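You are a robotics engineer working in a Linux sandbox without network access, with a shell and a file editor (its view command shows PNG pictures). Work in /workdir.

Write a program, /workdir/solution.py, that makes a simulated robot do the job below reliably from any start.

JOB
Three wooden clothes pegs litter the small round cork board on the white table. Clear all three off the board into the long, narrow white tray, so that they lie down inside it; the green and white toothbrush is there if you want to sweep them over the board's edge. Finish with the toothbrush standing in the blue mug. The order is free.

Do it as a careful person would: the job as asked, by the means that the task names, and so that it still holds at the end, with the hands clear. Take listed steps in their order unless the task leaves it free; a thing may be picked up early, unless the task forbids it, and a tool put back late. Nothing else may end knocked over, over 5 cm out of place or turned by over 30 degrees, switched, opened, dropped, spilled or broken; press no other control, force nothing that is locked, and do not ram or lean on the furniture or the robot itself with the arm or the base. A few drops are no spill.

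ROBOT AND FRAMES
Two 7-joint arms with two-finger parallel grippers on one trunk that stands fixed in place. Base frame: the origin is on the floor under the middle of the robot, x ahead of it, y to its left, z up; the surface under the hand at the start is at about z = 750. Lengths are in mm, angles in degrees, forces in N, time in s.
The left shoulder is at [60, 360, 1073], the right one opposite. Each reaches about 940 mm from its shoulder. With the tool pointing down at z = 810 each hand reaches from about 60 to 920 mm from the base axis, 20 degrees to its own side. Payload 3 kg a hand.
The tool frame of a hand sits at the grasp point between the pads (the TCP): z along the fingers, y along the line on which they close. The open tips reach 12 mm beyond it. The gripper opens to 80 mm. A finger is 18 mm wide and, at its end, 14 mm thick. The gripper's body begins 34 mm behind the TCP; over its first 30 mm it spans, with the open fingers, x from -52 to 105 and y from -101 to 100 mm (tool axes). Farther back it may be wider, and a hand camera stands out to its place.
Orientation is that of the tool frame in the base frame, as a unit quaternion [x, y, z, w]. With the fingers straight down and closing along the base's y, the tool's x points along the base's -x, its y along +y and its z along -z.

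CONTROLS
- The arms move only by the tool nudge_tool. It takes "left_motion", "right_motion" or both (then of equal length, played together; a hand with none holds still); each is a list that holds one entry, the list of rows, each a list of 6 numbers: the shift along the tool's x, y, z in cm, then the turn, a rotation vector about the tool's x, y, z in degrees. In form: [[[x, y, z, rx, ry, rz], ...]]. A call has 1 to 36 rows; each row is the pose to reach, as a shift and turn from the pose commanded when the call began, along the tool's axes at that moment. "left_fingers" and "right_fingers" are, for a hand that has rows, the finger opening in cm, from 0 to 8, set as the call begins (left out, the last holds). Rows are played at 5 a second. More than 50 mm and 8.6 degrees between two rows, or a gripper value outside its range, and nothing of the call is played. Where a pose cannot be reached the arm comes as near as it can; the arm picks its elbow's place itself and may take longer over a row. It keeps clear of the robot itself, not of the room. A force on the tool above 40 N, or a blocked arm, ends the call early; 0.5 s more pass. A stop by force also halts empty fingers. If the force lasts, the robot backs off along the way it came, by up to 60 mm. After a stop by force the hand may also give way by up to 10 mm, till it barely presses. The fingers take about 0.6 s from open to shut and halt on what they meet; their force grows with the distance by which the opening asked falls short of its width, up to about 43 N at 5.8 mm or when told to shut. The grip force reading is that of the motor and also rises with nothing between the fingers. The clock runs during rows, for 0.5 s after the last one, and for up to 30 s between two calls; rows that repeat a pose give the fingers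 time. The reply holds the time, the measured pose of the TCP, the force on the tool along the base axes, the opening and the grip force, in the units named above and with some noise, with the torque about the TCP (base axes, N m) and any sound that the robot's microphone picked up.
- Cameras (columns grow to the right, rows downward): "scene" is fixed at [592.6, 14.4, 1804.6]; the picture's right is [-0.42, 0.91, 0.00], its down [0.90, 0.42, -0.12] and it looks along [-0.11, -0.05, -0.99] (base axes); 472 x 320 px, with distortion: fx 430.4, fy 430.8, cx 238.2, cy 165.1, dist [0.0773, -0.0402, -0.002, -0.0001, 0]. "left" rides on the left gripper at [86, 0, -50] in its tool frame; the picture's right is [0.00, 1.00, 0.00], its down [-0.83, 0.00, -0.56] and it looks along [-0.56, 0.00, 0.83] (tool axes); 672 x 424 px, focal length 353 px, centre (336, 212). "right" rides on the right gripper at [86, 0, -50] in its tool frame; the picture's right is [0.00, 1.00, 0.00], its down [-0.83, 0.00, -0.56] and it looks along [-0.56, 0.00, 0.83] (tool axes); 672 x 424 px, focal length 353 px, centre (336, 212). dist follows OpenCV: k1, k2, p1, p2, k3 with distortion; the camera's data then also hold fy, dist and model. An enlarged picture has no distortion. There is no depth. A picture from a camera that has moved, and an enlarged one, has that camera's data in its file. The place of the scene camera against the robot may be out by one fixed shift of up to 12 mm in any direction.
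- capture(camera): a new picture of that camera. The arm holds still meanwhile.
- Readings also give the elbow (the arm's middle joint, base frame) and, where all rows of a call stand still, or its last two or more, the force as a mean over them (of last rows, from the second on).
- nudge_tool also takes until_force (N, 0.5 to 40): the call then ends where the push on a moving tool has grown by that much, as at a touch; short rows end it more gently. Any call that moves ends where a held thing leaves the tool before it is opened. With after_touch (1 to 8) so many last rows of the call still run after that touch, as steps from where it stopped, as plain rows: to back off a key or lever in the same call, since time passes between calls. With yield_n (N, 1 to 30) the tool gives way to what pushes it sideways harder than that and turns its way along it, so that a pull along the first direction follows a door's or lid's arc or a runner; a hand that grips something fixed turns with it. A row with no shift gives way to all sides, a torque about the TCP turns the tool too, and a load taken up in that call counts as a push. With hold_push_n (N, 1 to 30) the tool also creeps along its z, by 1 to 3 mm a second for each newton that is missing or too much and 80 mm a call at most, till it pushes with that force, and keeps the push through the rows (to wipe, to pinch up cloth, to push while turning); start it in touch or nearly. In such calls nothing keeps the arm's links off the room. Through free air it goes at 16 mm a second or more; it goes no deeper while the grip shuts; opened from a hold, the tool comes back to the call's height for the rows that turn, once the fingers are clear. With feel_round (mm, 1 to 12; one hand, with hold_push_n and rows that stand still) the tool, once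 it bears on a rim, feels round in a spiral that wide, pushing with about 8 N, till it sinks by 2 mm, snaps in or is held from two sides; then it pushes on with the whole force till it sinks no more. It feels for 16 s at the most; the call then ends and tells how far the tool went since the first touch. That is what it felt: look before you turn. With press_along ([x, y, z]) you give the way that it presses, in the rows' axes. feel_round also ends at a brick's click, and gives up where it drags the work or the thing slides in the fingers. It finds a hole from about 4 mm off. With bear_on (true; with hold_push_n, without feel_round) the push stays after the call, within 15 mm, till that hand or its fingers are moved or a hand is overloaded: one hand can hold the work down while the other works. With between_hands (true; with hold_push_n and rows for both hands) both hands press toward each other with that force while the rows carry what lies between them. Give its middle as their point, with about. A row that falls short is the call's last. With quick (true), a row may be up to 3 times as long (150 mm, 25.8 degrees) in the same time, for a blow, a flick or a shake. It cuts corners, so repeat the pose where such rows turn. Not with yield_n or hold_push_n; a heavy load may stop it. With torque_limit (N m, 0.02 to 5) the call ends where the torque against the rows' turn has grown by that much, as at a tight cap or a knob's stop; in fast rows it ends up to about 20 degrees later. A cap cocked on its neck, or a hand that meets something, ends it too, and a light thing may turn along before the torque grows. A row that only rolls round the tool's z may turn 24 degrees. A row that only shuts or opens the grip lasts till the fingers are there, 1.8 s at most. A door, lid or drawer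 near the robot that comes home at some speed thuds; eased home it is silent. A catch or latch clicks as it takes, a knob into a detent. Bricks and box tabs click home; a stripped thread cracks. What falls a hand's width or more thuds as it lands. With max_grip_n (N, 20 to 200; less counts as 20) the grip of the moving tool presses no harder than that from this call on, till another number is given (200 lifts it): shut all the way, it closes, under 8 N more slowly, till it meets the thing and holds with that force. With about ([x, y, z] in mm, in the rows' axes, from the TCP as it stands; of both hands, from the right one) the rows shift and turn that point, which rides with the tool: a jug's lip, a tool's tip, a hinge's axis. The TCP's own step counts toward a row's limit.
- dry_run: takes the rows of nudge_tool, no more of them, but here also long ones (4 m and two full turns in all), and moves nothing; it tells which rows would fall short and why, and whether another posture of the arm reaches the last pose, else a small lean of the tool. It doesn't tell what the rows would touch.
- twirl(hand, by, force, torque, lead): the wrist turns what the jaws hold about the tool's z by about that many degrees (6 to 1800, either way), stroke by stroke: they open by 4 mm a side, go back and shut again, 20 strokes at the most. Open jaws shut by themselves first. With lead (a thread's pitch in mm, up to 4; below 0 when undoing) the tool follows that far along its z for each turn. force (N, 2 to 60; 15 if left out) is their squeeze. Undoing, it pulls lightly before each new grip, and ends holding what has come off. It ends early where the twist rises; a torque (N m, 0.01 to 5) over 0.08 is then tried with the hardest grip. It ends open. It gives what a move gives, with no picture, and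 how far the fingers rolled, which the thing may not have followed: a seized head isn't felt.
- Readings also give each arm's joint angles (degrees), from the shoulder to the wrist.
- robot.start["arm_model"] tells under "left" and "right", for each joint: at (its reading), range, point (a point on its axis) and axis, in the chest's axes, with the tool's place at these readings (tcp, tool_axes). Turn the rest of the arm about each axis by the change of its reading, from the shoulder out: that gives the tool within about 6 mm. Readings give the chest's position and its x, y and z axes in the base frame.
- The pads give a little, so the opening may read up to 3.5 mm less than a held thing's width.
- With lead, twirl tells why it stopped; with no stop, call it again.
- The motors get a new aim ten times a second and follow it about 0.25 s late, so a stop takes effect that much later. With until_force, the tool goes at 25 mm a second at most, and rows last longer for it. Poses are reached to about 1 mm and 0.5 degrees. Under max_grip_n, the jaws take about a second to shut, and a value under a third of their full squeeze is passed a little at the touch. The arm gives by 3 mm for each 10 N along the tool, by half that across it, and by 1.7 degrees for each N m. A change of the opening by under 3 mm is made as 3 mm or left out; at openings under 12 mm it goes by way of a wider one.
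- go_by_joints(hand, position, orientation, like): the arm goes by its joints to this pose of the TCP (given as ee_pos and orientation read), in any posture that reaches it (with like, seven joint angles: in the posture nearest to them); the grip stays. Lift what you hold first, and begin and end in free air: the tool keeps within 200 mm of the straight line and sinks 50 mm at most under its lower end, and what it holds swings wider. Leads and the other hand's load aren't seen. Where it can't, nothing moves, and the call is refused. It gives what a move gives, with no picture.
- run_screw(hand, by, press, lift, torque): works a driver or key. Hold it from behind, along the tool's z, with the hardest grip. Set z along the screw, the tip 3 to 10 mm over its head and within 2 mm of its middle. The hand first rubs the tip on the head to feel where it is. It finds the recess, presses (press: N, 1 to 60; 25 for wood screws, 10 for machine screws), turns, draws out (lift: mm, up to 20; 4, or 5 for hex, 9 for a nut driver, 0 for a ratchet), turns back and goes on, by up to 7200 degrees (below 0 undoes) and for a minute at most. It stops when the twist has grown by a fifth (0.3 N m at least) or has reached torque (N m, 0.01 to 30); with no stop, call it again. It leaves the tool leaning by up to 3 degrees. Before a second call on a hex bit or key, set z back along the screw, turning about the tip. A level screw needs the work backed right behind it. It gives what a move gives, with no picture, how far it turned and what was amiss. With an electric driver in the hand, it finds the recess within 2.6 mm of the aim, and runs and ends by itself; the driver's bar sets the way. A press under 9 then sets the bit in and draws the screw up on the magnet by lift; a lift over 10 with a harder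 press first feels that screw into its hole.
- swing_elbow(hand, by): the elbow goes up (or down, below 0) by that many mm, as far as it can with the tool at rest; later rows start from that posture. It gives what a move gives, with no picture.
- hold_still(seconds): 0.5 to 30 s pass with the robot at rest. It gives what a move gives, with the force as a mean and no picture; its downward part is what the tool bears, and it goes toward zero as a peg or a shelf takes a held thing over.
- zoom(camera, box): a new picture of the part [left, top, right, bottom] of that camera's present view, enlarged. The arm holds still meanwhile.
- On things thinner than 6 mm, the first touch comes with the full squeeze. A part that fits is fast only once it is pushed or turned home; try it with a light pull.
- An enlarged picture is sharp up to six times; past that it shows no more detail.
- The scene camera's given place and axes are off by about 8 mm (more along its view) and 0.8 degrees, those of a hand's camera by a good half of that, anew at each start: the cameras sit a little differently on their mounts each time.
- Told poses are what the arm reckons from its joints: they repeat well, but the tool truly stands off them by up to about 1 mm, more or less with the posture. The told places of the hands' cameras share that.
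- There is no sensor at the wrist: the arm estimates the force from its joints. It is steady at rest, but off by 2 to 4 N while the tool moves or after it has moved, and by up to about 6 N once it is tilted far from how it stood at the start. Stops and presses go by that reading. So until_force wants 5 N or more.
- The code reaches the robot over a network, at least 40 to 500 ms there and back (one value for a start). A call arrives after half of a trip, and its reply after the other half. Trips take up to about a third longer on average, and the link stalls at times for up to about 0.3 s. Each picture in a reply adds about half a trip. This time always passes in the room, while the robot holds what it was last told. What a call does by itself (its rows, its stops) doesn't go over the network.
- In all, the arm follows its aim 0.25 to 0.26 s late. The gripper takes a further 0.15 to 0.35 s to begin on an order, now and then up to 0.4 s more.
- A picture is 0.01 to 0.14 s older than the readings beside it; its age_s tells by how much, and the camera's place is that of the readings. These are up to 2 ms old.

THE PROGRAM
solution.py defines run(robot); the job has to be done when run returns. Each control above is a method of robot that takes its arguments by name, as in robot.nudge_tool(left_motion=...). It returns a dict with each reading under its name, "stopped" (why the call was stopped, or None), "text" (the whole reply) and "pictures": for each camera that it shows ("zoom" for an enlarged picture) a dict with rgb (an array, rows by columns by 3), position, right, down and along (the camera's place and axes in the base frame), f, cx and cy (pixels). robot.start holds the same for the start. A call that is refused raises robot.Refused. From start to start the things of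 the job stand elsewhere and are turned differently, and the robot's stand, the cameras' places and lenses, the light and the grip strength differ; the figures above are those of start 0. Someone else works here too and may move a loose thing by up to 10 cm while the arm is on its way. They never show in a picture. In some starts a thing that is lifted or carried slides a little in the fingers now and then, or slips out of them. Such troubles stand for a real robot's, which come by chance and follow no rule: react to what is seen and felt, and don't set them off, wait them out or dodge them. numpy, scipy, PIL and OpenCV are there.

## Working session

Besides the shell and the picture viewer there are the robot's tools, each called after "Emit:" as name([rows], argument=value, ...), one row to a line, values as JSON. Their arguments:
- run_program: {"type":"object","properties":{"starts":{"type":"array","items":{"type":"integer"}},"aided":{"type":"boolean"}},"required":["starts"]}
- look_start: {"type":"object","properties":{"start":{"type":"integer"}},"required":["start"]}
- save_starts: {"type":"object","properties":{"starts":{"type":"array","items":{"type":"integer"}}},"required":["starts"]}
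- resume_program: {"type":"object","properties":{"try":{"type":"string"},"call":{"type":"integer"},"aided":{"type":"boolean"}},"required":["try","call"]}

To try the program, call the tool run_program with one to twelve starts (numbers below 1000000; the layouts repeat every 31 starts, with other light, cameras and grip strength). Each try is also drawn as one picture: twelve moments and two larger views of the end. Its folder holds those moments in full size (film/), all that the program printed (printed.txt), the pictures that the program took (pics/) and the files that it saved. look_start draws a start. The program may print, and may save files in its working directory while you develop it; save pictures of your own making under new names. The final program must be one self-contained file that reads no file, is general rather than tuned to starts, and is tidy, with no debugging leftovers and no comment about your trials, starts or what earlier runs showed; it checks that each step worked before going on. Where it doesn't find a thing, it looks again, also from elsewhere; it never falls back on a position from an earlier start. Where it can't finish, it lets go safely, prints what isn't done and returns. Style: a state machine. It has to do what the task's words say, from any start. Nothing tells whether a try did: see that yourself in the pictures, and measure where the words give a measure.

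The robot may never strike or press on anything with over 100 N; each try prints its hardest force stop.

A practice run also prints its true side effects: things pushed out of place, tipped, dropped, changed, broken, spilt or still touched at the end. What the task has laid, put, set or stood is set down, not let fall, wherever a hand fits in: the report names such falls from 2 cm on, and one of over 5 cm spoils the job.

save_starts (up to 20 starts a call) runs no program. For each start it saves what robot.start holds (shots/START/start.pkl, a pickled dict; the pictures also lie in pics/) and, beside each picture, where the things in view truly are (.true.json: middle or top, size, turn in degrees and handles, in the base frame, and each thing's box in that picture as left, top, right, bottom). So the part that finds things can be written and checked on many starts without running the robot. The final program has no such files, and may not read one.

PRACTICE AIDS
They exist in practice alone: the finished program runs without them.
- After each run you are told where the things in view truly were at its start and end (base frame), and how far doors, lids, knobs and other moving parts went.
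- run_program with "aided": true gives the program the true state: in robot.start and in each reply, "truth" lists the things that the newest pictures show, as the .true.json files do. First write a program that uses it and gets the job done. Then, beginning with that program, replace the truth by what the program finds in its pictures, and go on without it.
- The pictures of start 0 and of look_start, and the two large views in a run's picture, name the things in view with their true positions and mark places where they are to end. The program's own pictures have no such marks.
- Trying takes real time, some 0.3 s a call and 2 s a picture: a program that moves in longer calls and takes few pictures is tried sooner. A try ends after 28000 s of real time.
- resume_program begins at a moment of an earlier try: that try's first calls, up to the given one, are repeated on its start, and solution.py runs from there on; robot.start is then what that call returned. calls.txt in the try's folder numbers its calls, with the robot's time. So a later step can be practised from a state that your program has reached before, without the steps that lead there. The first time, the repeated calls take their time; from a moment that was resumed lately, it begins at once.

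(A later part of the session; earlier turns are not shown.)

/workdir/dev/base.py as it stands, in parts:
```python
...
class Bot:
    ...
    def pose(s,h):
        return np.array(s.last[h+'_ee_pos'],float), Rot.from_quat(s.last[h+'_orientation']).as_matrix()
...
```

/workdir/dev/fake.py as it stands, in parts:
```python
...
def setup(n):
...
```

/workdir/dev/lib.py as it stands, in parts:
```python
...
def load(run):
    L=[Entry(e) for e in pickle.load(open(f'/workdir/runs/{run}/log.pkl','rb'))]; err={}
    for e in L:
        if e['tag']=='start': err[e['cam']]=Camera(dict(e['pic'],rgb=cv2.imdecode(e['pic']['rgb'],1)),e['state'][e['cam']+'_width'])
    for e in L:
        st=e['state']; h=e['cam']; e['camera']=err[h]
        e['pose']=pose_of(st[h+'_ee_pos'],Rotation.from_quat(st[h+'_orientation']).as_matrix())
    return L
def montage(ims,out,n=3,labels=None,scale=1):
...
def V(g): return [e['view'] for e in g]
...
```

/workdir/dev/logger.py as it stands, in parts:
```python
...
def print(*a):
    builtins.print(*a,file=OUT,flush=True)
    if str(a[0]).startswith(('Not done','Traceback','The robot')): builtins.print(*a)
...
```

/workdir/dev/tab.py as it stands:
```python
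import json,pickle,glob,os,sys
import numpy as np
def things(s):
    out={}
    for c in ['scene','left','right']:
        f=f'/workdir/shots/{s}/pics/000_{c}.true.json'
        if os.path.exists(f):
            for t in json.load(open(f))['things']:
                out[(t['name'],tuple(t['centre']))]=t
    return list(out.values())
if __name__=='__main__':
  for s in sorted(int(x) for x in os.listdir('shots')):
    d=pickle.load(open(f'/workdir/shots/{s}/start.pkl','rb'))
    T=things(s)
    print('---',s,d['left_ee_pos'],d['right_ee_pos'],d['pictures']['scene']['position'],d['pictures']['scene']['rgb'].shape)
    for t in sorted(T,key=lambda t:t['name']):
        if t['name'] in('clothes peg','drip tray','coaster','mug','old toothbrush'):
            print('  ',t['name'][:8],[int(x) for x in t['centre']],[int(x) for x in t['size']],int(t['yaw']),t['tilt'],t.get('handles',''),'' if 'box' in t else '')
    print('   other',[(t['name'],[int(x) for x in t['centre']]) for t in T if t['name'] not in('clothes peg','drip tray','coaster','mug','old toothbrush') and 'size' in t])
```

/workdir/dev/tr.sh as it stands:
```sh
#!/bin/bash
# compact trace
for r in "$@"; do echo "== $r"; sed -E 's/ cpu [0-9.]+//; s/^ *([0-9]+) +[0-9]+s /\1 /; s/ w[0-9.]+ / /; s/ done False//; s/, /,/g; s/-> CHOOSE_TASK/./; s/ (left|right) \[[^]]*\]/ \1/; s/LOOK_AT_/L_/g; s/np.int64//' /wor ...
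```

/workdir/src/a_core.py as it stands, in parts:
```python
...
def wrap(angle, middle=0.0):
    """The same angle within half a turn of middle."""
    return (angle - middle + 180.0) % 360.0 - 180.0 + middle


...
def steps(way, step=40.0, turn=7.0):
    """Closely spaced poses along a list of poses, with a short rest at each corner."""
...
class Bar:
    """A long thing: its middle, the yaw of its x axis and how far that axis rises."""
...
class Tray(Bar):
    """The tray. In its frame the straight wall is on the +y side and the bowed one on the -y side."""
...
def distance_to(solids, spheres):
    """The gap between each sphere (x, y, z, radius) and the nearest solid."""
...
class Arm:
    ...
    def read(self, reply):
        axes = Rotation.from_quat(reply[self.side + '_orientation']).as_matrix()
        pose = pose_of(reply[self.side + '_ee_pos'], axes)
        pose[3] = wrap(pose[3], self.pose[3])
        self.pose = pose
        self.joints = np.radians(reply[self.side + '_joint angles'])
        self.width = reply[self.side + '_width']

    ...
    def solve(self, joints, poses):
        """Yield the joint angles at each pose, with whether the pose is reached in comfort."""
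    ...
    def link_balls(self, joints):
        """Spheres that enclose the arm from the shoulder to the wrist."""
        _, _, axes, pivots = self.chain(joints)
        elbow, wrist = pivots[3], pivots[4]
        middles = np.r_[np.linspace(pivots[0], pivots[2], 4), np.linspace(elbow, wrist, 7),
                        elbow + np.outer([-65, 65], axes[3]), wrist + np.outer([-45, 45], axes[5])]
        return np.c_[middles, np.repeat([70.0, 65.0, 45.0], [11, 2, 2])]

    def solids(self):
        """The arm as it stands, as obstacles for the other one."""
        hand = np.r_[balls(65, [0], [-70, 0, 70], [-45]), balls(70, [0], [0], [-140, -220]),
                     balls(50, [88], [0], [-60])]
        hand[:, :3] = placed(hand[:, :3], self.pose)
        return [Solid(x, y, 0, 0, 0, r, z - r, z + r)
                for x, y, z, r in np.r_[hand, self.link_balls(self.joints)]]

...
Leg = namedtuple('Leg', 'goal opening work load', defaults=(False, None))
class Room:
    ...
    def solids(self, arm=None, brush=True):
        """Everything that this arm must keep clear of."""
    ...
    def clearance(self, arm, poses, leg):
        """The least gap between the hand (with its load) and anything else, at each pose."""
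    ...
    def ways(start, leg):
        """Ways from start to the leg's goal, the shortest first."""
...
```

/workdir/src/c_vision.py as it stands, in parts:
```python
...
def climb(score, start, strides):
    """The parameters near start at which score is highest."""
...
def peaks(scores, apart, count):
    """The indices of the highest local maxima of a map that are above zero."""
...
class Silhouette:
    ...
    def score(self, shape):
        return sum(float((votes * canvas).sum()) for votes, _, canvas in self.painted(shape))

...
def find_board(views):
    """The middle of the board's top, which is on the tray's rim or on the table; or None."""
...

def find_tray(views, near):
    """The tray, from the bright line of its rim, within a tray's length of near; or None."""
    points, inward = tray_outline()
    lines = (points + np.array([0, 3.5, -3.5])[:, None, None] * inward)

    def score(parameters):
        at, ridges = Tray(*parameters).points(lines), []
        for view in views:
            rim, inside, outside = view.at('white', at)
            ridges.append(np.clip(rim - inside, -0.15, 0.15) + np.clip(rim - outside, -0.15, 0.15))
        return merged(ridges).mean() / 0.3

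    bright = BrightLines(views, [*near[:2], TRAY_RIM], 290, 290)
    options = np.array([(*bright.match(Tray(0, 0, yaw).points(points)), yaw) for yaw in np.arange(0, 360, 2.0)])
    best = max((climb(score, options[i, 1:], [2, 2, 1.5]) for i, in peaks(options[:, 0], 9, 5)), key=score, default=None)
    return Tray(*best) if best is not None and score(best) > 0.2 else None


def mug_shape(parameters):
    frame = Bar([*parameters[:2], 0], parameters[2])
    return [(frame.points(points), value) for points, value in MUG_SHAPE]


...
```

```bash
cd /workdir/dev; grep -E '^(274|280|286|340|353) ' ../runs/012_start31/trace.txt | cut -c1-220; N=70 ./tr.sh 012_start33 012_start38 012_start40 012_start44 | grep -v "L_PEGS -> PICK_PEG.*784.*784"; cat > m36.py <<'E'
from lib import *
ims=[];lab=[]
for run,lo,hi in (('012_start31',280,286),('012_start36',350,362),('012_start36',198,204),('012_start36',338,341)):
    L=load(run)
    for e in L:
        if lo<e['n']<=hi: ims.append(e['view'].rgb*1.2); lab.append(f"{run} {e['n']} {e['tag']}")
montage(ims[:9],'m.png',3,lab,0.8)
E
python m36.py
```

```text
274   555s LOOK_AT_PEGS -> CHOOSE_TASK right [631, 185, 930, 175, 5, 0] w79.8 cpu 3.1 tray [656, 162, 85] 1[-8, 18, 759, 175, 0] 0[33, -10, 758, -171, 0] 0[58, 7, 758, 8, 0]
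280   566s LOOK_AT_BRUSH -> CHOOSE_TASK right [628, 182, 1091, 175, 5, 0] w79.8 cpu 2.3 brush [721, 94, 754, -105, 0] done False <true [[2, -2, 4], [1, -1, 0]]>
286   585s LOOK_AT_BRUSH -> CHOOSE_TASK right [626, 179, 1104, 175, 5, 0] w79.8 cpu 2.7 brush [715, 94, 754, -104, 0] done False <true [[0, 3, 4], [-1, 5, 0]]>
340   672s LOOK_AT_BRUSH -> CHOOSE_TASK right [479, -40, 1150, 0, 30, 0] w79.8 cpu 2.8 brush [720, 92, 754, -105, 0] done False <true [[0, -2, 4], [-1, -1, 0]]>
353   696s LOOK_AT_BRUSH -> CHOOSE_GRASP left [774, 117, 949, -70, 5, 0] w80.0 cpu 1.0 brush [718, 92, 754, -105, 0] done False <true [[-1, 0, 4], [-1, 1, 0]]>
== 012_start33
59 L_PEGS -> PICK_PEG left tray [429,99,271] 0[21,2,758,1,0] 0[18,18,758,0,0] 0[-89,-21,784,-1,0] (90,0,0,0) fall 8
  ** PEG DROP 0.72
75 L_PEGS . left tray [429,99,271] 0[22,3,758,1,0] 0[18,18,758,0,0] 0[-13,-13,758,-4,0]
81 L_BRUSH -> CHOOSE_GRASP right brush [399,-161,754,-93,0] <true [[0,0,3],[0,0,0]]>
88 CHOOSE_GRASP -> PICK_BRUSH right plan_shift ([400,-152,765,87,20,0],[-9,0,11],38,[0,0])
98 LAY_BRUSH . right brush [406,-80,754,0,0]
104 L_BRUSH -> CHOOSE_GRASP right brush [405,-80,754,0,0] <true [[0,0,4],[0,0,0]]>
110 CHOOSE_GRASP -> PICK_BRUSH right plan_brush ([430,-80,765,0,18,0],[24,0,11],38,[0,0])
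  ** DROP tray [451.  82. 853.  24.  15.  -0.]
125 CHECK_MUG . right brush [416,86,754,24,0] <true [[5,-17,26],[6,-17,22]]>
131 L_PEGS -> PICK_PEG right tray [346,96,91] 0[16,-70,755,176,0] 0[-16,-102,755,180,0] 0[-20,-86,755,-179,0] (90,0,0,15) fall 0
137 PICK_PEG . right 
146 L_PEGS -> PICK_PEG right tray [428,100,270] 0[-13,-13,758,-3,0] 0[18,19,758,1,0] 0[17,10,779,-178,4] (90,0,0,28) fall 0
172 PICK_PEG . right 
175 L_PEGS . left tray [429,100,270] 0[-12,-13,758,-3,0] 0[22,3,758,2,0] 0[18,18,758,1,0]
186 L_BRUSH -> CHOOSE_GRASP right brush [430,74,776,24,-3] <true [[-2,0,5],[-1,0,-1]]>
193 CHOOSE_GRASP -> PICK_BRUSH left plan_shift ([421,70,779,-156,0,0],[-10,0,3],38,[0,0])
203 LAY_BRUSH . left brush [406,-80,760,0,0]
209 L_BRUSH -> CHOOSE_GRASP right brush [404,-81,754,0,0] <true [[0,0,4],[0,0,0]]>
217 CHOOSE_GRASP -> PICK_BRUSH right plan_brush ([428,-81,765,0,18,0],[24,0,11],38,[0,0])
  ** DROP tray [397.  -6. 854. -46.  24.  -0.]
232 CHECK_MUG . right brush [327,65,754,134,0] <true [[-75,0,4],[1,-1,0]]>
238 L_PEGS . right tray [428,99,271] 0[22,3,758,1,0] 0[18,18,758,-1,0] 0[-13,-13,758,-4,0]
244 L_BRUSH -> CHOOSE_GRASP right brush [380,12,754,-46,0] <true [[0,-1,3],[-1,-1,0]]>
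250 CHOOSE_GRASP -> PICK_BRUSH left plan_shift ([352,40,763,-46,0,0],[-40,0,8],38,[0,0])
260 LAY_BRUSH . left brush [406,-81,755,0,0]
266 L_BRUSH -> CHOOSE_GRASP right brush [404,-81,754,0,0] <true [[0,0,4],[0,0,0]]>
273 CHOOSE_GRASP -> PICK_BRUSH right plan_brush ([429,-81,765,0,18,0],[24,0,11],38,[0,0])
  ** DROP mug [ 515. -130.  892.  -79.   17.   -0.]
288 CHECK_MUG . right brush [509,-109,754,-74,0] <true [[0,0,4],[1,0,0]]>
294 L_PEGS . right tray [429,100,270] 0[22,3,758,2,0] 0[18,18,758,0,0] 0[-13,-13,758,-4,0]
300 L_BRUSH -> CHOOSE_GRASP right brush [509,-109,754,-74,0] <true [[0,0,4],[0,0,0]]>
306 CHOOSE_GRASP -> PICK_BRUSH right plan_shift ([498,-71,763,106,0,0],[-40,0,8],38,[0,0])
316 LAY_BRUSH . right brush [359,-39,754,-60,0]
322 L_BRUSH -> CHOOSE_GRASP right brush [358,-40,754,-60,0] <true [[0,0,3],[0,-1,0]]>
328 CHOOSE_GRASP -> PICK_BRUSH right plan_brush ([370,-61,766,-60,28,0],[24,0,11],38,[0,0])
337 L_MUG -> CARRY_BRUSH right mug [592,-156,499] held [16,0,21,-27]
351 CHECK_MUG . right brush [579,-146,843,141,82] done True <true [[-5,-1,-6],[-3,1,7]]>
== 012_start38
  ** PEG DROP 0.77
59 L_PEGS -> PICK_PEG left tray [665,106,121] 1[-4,-11,759,7,0] 0[18,19,758,0,0] 0[-89,-22,784,-1,0] (90,0,0,0) fall 18
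  ** PEG DROP 0.83
77 L_PEGS . left tray [665,106,121] 0[18,19,758,0,0] 1[-4,-10,759,9,0] 0[48,-13,758,16,0]
84 L_BRUSH -> CHOOSE_GRASP right brush [470,-300,754,133,0] <true [[1,-1,3],[1,-1,0]]>
91 CHOOSE_GRASP -> PICK_BRUSH right plan_brush ([453,-282,766,133,28,0],[24,0,11],38,[0,0])
  ** DROP mug [ 643. -131.  851.  174.   16.    0.]
107 CHECK_MUG . right brush [660,-133,754,174,0] <true [[0,0,3],[1,0,0]]>
114 L_PEGS . right tray [667,104,120] 0[18,19,758,1,0] 0[49,-13,758,16,0] 1[-4,-10,759,9,0]
121 L_BRUSH -> CHOOSE_GRASP right brush [661,-134,754,175,0] <true [[1,-1,4],[2,0,0]]>
128 CHOOSE_GRASP -> PICK_BRUSH left plan_brush ([637,-132,766,-185,28,0],[24,0,11],38,[0,0])
  ** DROP board [ 696.    8.  847. -136.   21.    0.]
145 CHECK_MUG . right brush [715,23,788,227,6] <true [[1,-2,-1],[1,0,-1]]>
152 L_PEGS . right tray [667,104,120] 0[18,19,758,1,0] 0[49,-13,758,16,0] 1[-3,-11,759,9,0]
159 L_BRUSH -> CHOOSE_GRASP right brush [715,24,785,224,4] <true [[2,-1,2],[2,-1,1]]>
166 CHOOSE_GRASP -> PICK_BRUSH right plan_brush ([697,7,795,224,28,0],[25,0,8],38,[0,0])
  ** DROP beside [760.  60. 871. 193.  10.   0.]
182 CHECK_MUG . right brush [784,127,754,-192,0] <true [[1,-1,4],[1,0,0]]>
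189 L_PEGS . right tray [667,104,120] 0[18,19,758,1,0] 1[-4,-10,759,9,0] 0[49,-13,758,16,0]
196 L_BRUSH -> CHOOSE_GRASP left brush [785,128,754,168,0] <true [[2,0,4],[2,0,0]]>
204 CHOOSE_GRASP -> PICK_BRUSH left plan_brush ([761,133,765,-192,18,0],[24,0,11],38,[0,0])
  !! call 216 L_MUG stopped in row 8 (left hand): the held thing left the tool; the commanded pose is now the measured one [700.8,15.2,873.3] [-0.2,-1.1,-0.5] 0.0
219 CHECK_MUG . right brush [750,91,774,201,16] <true [[2,-5,0],[2,0,0]]>
226 L_PEGS . right tray [667,104,120] 0[18,19,758,0,0] 0[49,-13,758,16,0] 1[-3,-10,759,9,0]
233 L_BRUSH -> CHOOSE_GRASP left brush [749,95,772,-165,14] <true [[3,-1,3],[3,-1,1]]>
241 CHOOSE_GRASP -> PICK_BRUSH right plan_brush ([726,89,789,195,28,0],[27,0,11],22,[0,0])
252 L_MUG -> CARRY_BRUSH right mug [696,-202,280] held [11,-1,23,-38]
266 CHECK_MUG . right brush [709,-211,839,-40,71] done True <true [[-1,3,-4],[0,-1,3]]>
== 012_start40
59 L_PEGS -> PICK_PEG left tray [549,20,232] 0[15,5,758,-2,0] 0[18,19,758,0,0] 0[-91,-22,784,0,0] (90,0,0,0) fall 0
  ** PEG DROP 0.24
75 L_PEGS -> PICK_PEG left tray [549,20,232] 0[15,5,758,-2,0] 0[19,19,758,0,0] 0[-69,-13,784,-3,0] (0,0,0,0) fall 18
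94 L_PEGS . left tray [549,20,232] 0[19,19,758,0,0] 0[15,5,758,-2,0] 0[-2,-9,758,-2,0]
100 L_BRUSH -> CHOOSE_GRASP right brush [374,-207,754,172,0] <true [[0,1,4],[0,0,0]]>
107 CHOOSE_GRASP -> PICK_BRUSH right plan_brush ([350,-204,766,172,28,0],[24,0,11],38,[0,0])
  !! call 113 PICK_BRUSH stopped in row 9 (right hand): the force on the tool passed its limit at 40 N (the readings are from after the stop); the commanded pose is now the me [350.1,-205.3,764.8] [-1
  ** DROP board [588.  88. 835. 186.  23.   0.]
122 CHECK_MUG . right brush [611,91,783,185,-2] <true [[-1,2,4],[-1,1,-2]]>
129 L_PEGS . right tray [549,21,231] 0[19,19,758,0,0] 0[-1,-9,758,-1,0] 0[15,5,758,-2,0]
135 L_BRUSH -> CHOOSE_GRASP right brush [613,90,785,187,3] <true [[1,1,2],[1,1,0]]>
141 CHOOSE_GRASP -> PICK_BRUSH right plan_brush ([589,87,795,187,28,0],[25,0,9],38,[0,0])
  !! call 151 PICK_BRUSH stopped in row 1 (right hand): the held thing left the tool; the commanded pose is now the measured one [588.8,87.0,819.4] [-1.4,1.5,0.5] 0.0
141 PICK_BRUSH . right 
153 L_BRUSH -> CHOOSE_GRASP right brush [613,87,785,189,3] <true [[2,1,1],[2,1,0]]>
159 CHOOSE_GRASP -> PICK_BRUSH right plan_brush ([589,83,795,189,28,0],[25,0,8],38,[0,0])
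  ** DROP mug [ 524. -194.  899.  146.   23.    0.]
174 CHECK_MUG . right brush [537,-208,754,138,0] <coaster moved 8 z776> <true [[-1,0,3],[-1,1,0]]>
180 L_PEGS . right tray [549,22,232] 0[19,19,758,0,0] 0[-1,-9,758,-2,0] 0[16,5,758,-3,0]
186 L_BRUSH -> CHOOSE_GRASP right brush [537,-209,754,138,0] <true [[-1,0,4],[0,1,0]]>
192 CHOOSE_GRASP -> PICK_BRUSH right plan_brush ([519,-192,766,138,28,0],[24,0,11],38,[0,0])
  ** DROP beside [637.  69. 859. 116.   7.  -0.]
207 CHECK_MUG . right brush [651,52,774,108,10] <true [[-5,2,12],[-4,1,3]]>
213 L_PEGS . right tray [549,22,232] 0[19,19,758,0,0] 0[-1,-9,758,-2,0] 0[15,5,758,-2,0]
219 L_BRUSH -> CHOOSE_GRASP right brush [651,49,776,111,14] <true [[-1,1,9],[-1,2,3]]>
225 CHOOSE_GRASP -> PICK_BRUSH right plan_brush ([642,70,795,111,28,0],[27,0,12],38,[0,0])
234 L_MUG -> CARRY_BRUSH right mug [636,-213,115] held [23,0,36,-41]
240 STAND_BRUSH -> L_MUG right 
245 L_MUG -> CARRY_BRUSH right mug [635,-213,116] held [23,0,37,-43]
248 CARRY_BRUSH -> CARRY_BRUSH right mug [635,-213,116] held [22,0,40,-46]
259 CHECK_MUG . right brush [643,-186,842,102,80] done True <coaster moved 10 z776> <true [[7,-1,2],[7,2,3]]>
== 012_start44
  ** PEG DROP 0.39
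  ** PEG DROP 0.57
74 L_PEGS -> PICK_PEG right tray [619,-22,31] 0[19,19,758,0,0] 0[-6,-14,758,-2,0] 0[-53,7,784,-10,0] (0,12,0,0) fall 3
94 L_PEGS . right tray [619,-21,31] 0[18,18,758,0,0] 0[58,5,758,4,0] 0[-7,-14,758,-2,0]
100 L_BRUSH -> CHOOSE_GRASP right brush [424,-339,754,137,0] <true [[0,0,4],[0,0,0]]>
106 CHOOSE_GRASP -> PICK_BRUSH right plan_brush ([406,-322,766,137,28,0],[24,0,11],38,[0,0])
106 PICK_BRUSH . right 
109 L_BRUSH . right brush [455,-432,754,133,0] <true [[1,0,4],[1,0,0]]>
115 L_BRUSH -> CHOOSE_GRASP right brush [454,-432,754,134,0] <true [[0,0,3],[1,0,0]]>
121 CHOOSE_GRASP -> PICK_BRUSH right plan_brush ([437,-414,766,134,28,0],[24,0,11],38,[0,0])
  ** DROP beside [676. -38. 915.  82.  24.  -0.]
136 CHECK_MUG . right brush [698,-61,754,67,0] <true [[-1,0,3],[-1,0,0]]>
142 L_PEGS . right tray [619,-21,31] 0[58,5,758,4,0] 0[18,19,758,0,0] 0[-6,-14,758,-2,0]
148 L_BRUSH -> CHOOSE_GRASP right brush [698,-62,754,67,0] <true [[0,0,4],[0,0,0]]>
154 CHOOSE_GRASP -> PICK_BRUSH right plan_brush ([708,-40,765,67,18,0],[24,0,11],22,[0,0])
  ** DROP tray [661.  32. 925.  83.  14.   0.]
169 CHECK_MUG . right brush [661,16,763,81,-14] <true [[-9,2,17],[-7,1,4]]>
175 L_PEGS . right tray [618,-21,32] 0[19,19,758,0,0] 0[-7,-13,758,-2,0] 0[17,11,758,2,0]
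181 L_BRUSH -> CHOOSE_GRASP right brush [659,13,776,82,-6] <true [[-1,0,5],[-1,0,-3]]>
187 CHOOSE_GRASP -> PICK_BRUSH left plan_shift ([658,3,786,-98,0,0],[-11,0,9],38,[0,0])
197 LAY_BRUSH . left brush [396,80,754,30,0]
203 L_BRUSH -> CHOOSE_GRASP right brush [397,81,754,30,0] <coaster moved 12 z776> <drip tray moved 12 z761> <true [[-2,-1,4],[-2,-1,0]]>
210 CHOOSE_GRASP -> PICK_BRUSH right plan_brush ([418,93,766,30,28,0],[24,0,11],38,[0,0])
  ** DROP tray [654.  -6. 935. -10.   7.   0.]
225 CHECK_MUG . right brush [644,22,773,-30,-9] <true [[-1,-3,0],[-1,-1,1]]>
231 L_PEGS . right tray [606,-19,32] 0[-7,-13,758,-2,0] 0[18,19,758,0,0] 0[14,11,758,2,0]
237 L_BRUSH -> CHOOSE_GRASP right brush [643,21,774,-32,-7] <true [[0,-1,-1],[-1,-1,2]]>
243 CHOOSE_GRASP -> PICK_BRUSH right plan_brush ([664,8,776,-32,28,0],[24,0,6],38,[0,0])
252 L_MUG -> CARRY_BRUSH right mug [582,-181,203] held [20,0,14,-22]
266 CHECK_MUG . right brush [566,-176,830,170,67] done True <true [[7,-1,-8],[8,1,5]]>
```

View /workdir/view/m.png

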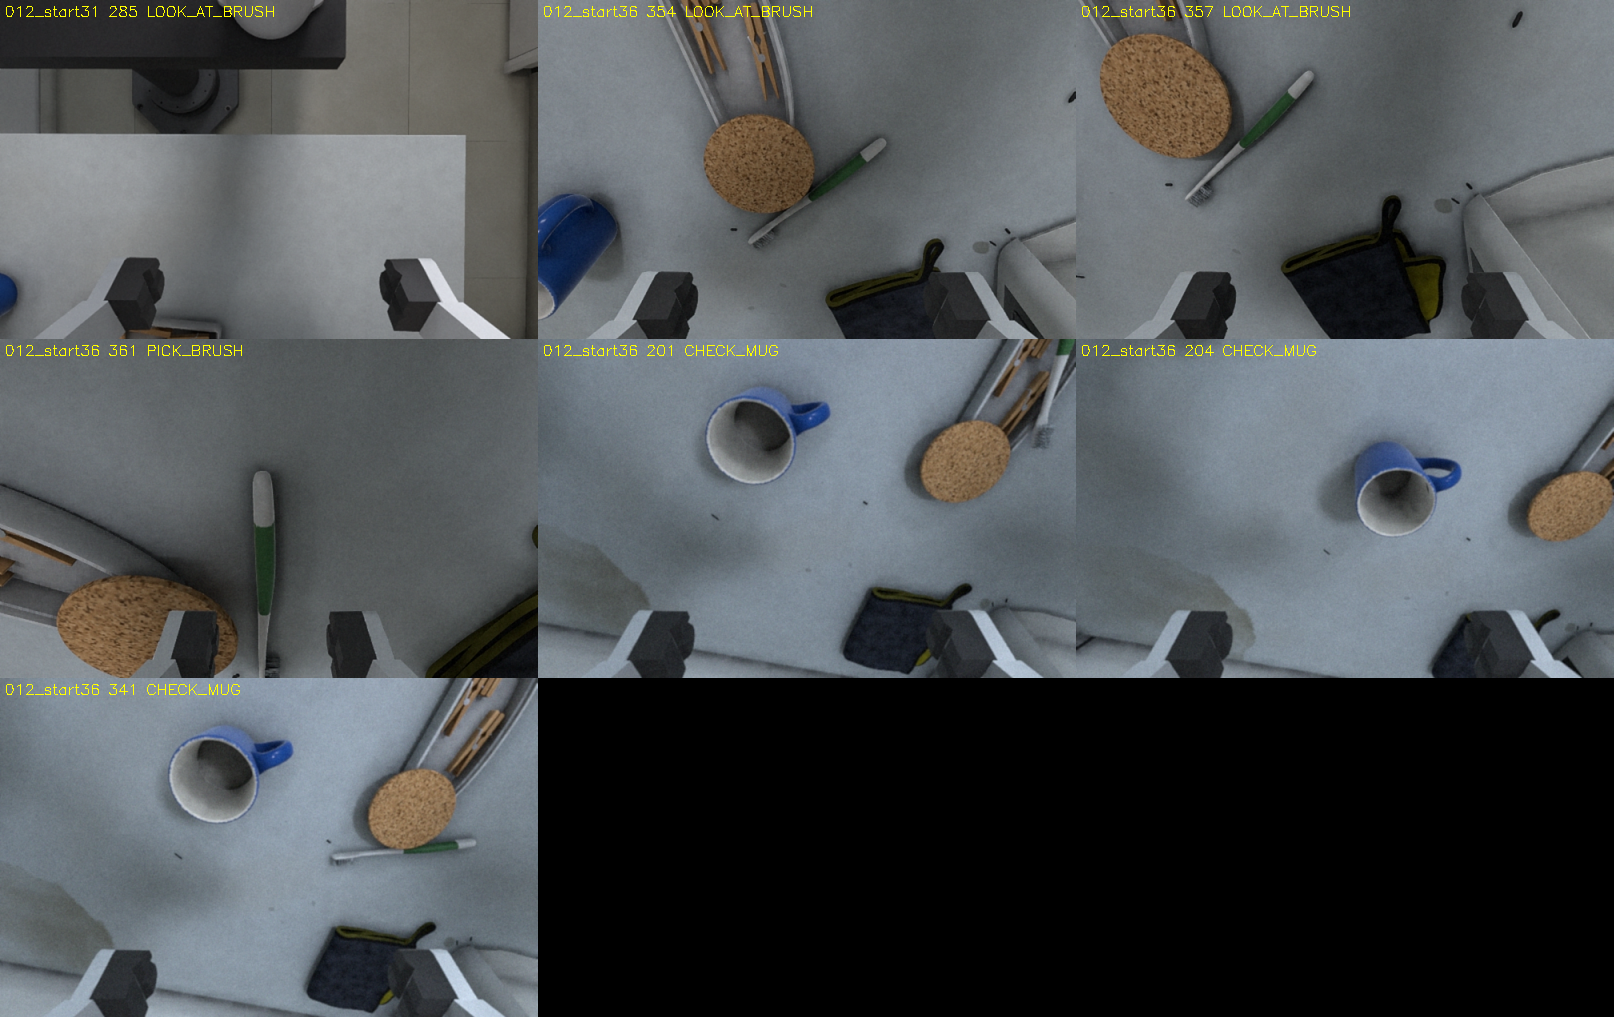

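```bash
cd /workdir/dev; cat > r31.py <<'E'
from fake import *
arms,room=setup(0); a=arms[1]
L=load('012_start31'); e=[e for e in L if e['n']<=280][-1]
for b in arms: b.read(e['state'])
a.pose[3]=wrap(a.pose[3],175); print(a.pose,np.degrees(a.joints),arms[0].pose)
room.pegs=[]; room.brush=Bar([721,94,754.5],-105); back=a.pose
leg=Leg(a.rest,80)
print(room.clearance(a,np.array([back,a.rest]),leg), distance_to(room.solids(a),a.link_balls(a.joints)[4:]).min())
for w in list(room.ways(back,leg))[:10]:
    P=steps([back,*w],25.); c=room.clearance(a,P,leg); S=list(a.solve(a.joints,P)); bad=[i for i,s in enumerate(S) if not s[1]]
    links=np.array([a.link_balls(q)[4:] for q,_ in S])
    print(len(P),c.min().round(1),c.argmin(),bad[:3],bad and np.degrees(S[bad[0]][0]),distance_to(room.solids(a),links).min().round(1))
L=load('012_start33'); S=[e for e in L if e['tag']=='LOOK_AT_PEGS' and 131<e['n']<=137]
v=V(S); b=find_board(v); print(b)
import inspect
src=open('/workdir/src/c_vision.py').read(); i=src.index('def find_tray'); j=src.index('def mug_shape')
exec(src[i:j].replace("    return Tray(*best)","    print([(np.round(p),round(score(p),2)) for p in [climb(score, options[i, 1:], [2, 2, 1.5]) for i, in peaks(options[:, 0], 9, 5)]+[climb(score,[429,100,270],[2,2,1.5])]])\n    return Tray(*best)"))
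find_tray(v,b)
S2=[e for e in L if e['tag']=='LOOK_AT_PEGS'][:2]; find_tray(V(S2),b)
montage([e['view'].rgb*1.2 for e in S],'m.png',2)
E
python r31.py
```

```text
[631.3 184.6 930.1 175.4   4.9  -0.3] [  15.9   68.2   60.2   55.7  -59.3   77.9 -111.9] [ 481.   341.6 1179.3   -0.2   -0.1   -0.1]
[ 46.5 141. ] 50.70011015469093
26 53.2 0 [] [] -62.7
39 9.0 4 [5, 6, 7] [  31.7   65.9   59.4   24.3  -57.1   97.4 -123.3] 26.0
28 53.2 0 [] [] -62.7
39 13.5 3 [4, 5, 6] [  30.8   67.6   59.8   25.1  -56.    97.  -123.1] -293.4
62 9.0 4 [5, 6, 7] [  31.7   65.9   59.4   24.3  -57.1   97.4 -123.3] 26.0
62 5.5 26 [5, 6, 7] [  31.7   65.9   59.4   24.3  -57.1   97.4 -123.3] -498.8
61 8.0 6 [6] [  13.9   58.4   65.    54.5  -54.9   88.4 -113.9] -84.4
41 9.0 4 [5, 6, 7] [  31.7   65.9   59.4   24.3  -57.1   97.4 -123.3] 26.0
63 -2.8 7 [6] [  14.2   58.2   65.1   54.9  -54.8   88.4 -113.2] -100.9
41 1.3 13 [5, 6, 7] [  31.7   65.9   59.4   24.3  -57.1   97.4 -123.3] 26.0
[441.1 190.7 779. ]
[(array([346.,  96.,  91.]), np.float64(0.21)), (array([276.,  94., 271.]), np.float64(0.2)), (array([416., 100., 110.]), np.float64(0.21)), (array([421.,  74., 180.]), np.float64(0.1)), (array([422., 121., 360.]), np.float64(0.09)), (array([429., 100., 270.]), np.float64(0.61))]
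[(array([428., 100., 271.]), np.float64(0.65)), (array([344.,  23.,  90.]), np.float64(0.25)), (array([435.,  48., 284.]), np.float64(0.28)), (array([420., 211.,   0.]), np.float64(0.08)), (array([457., 133.,  77.]), np.float64(0.05)), (array([428., 100., 271.]), np.float64(0.65))]
```

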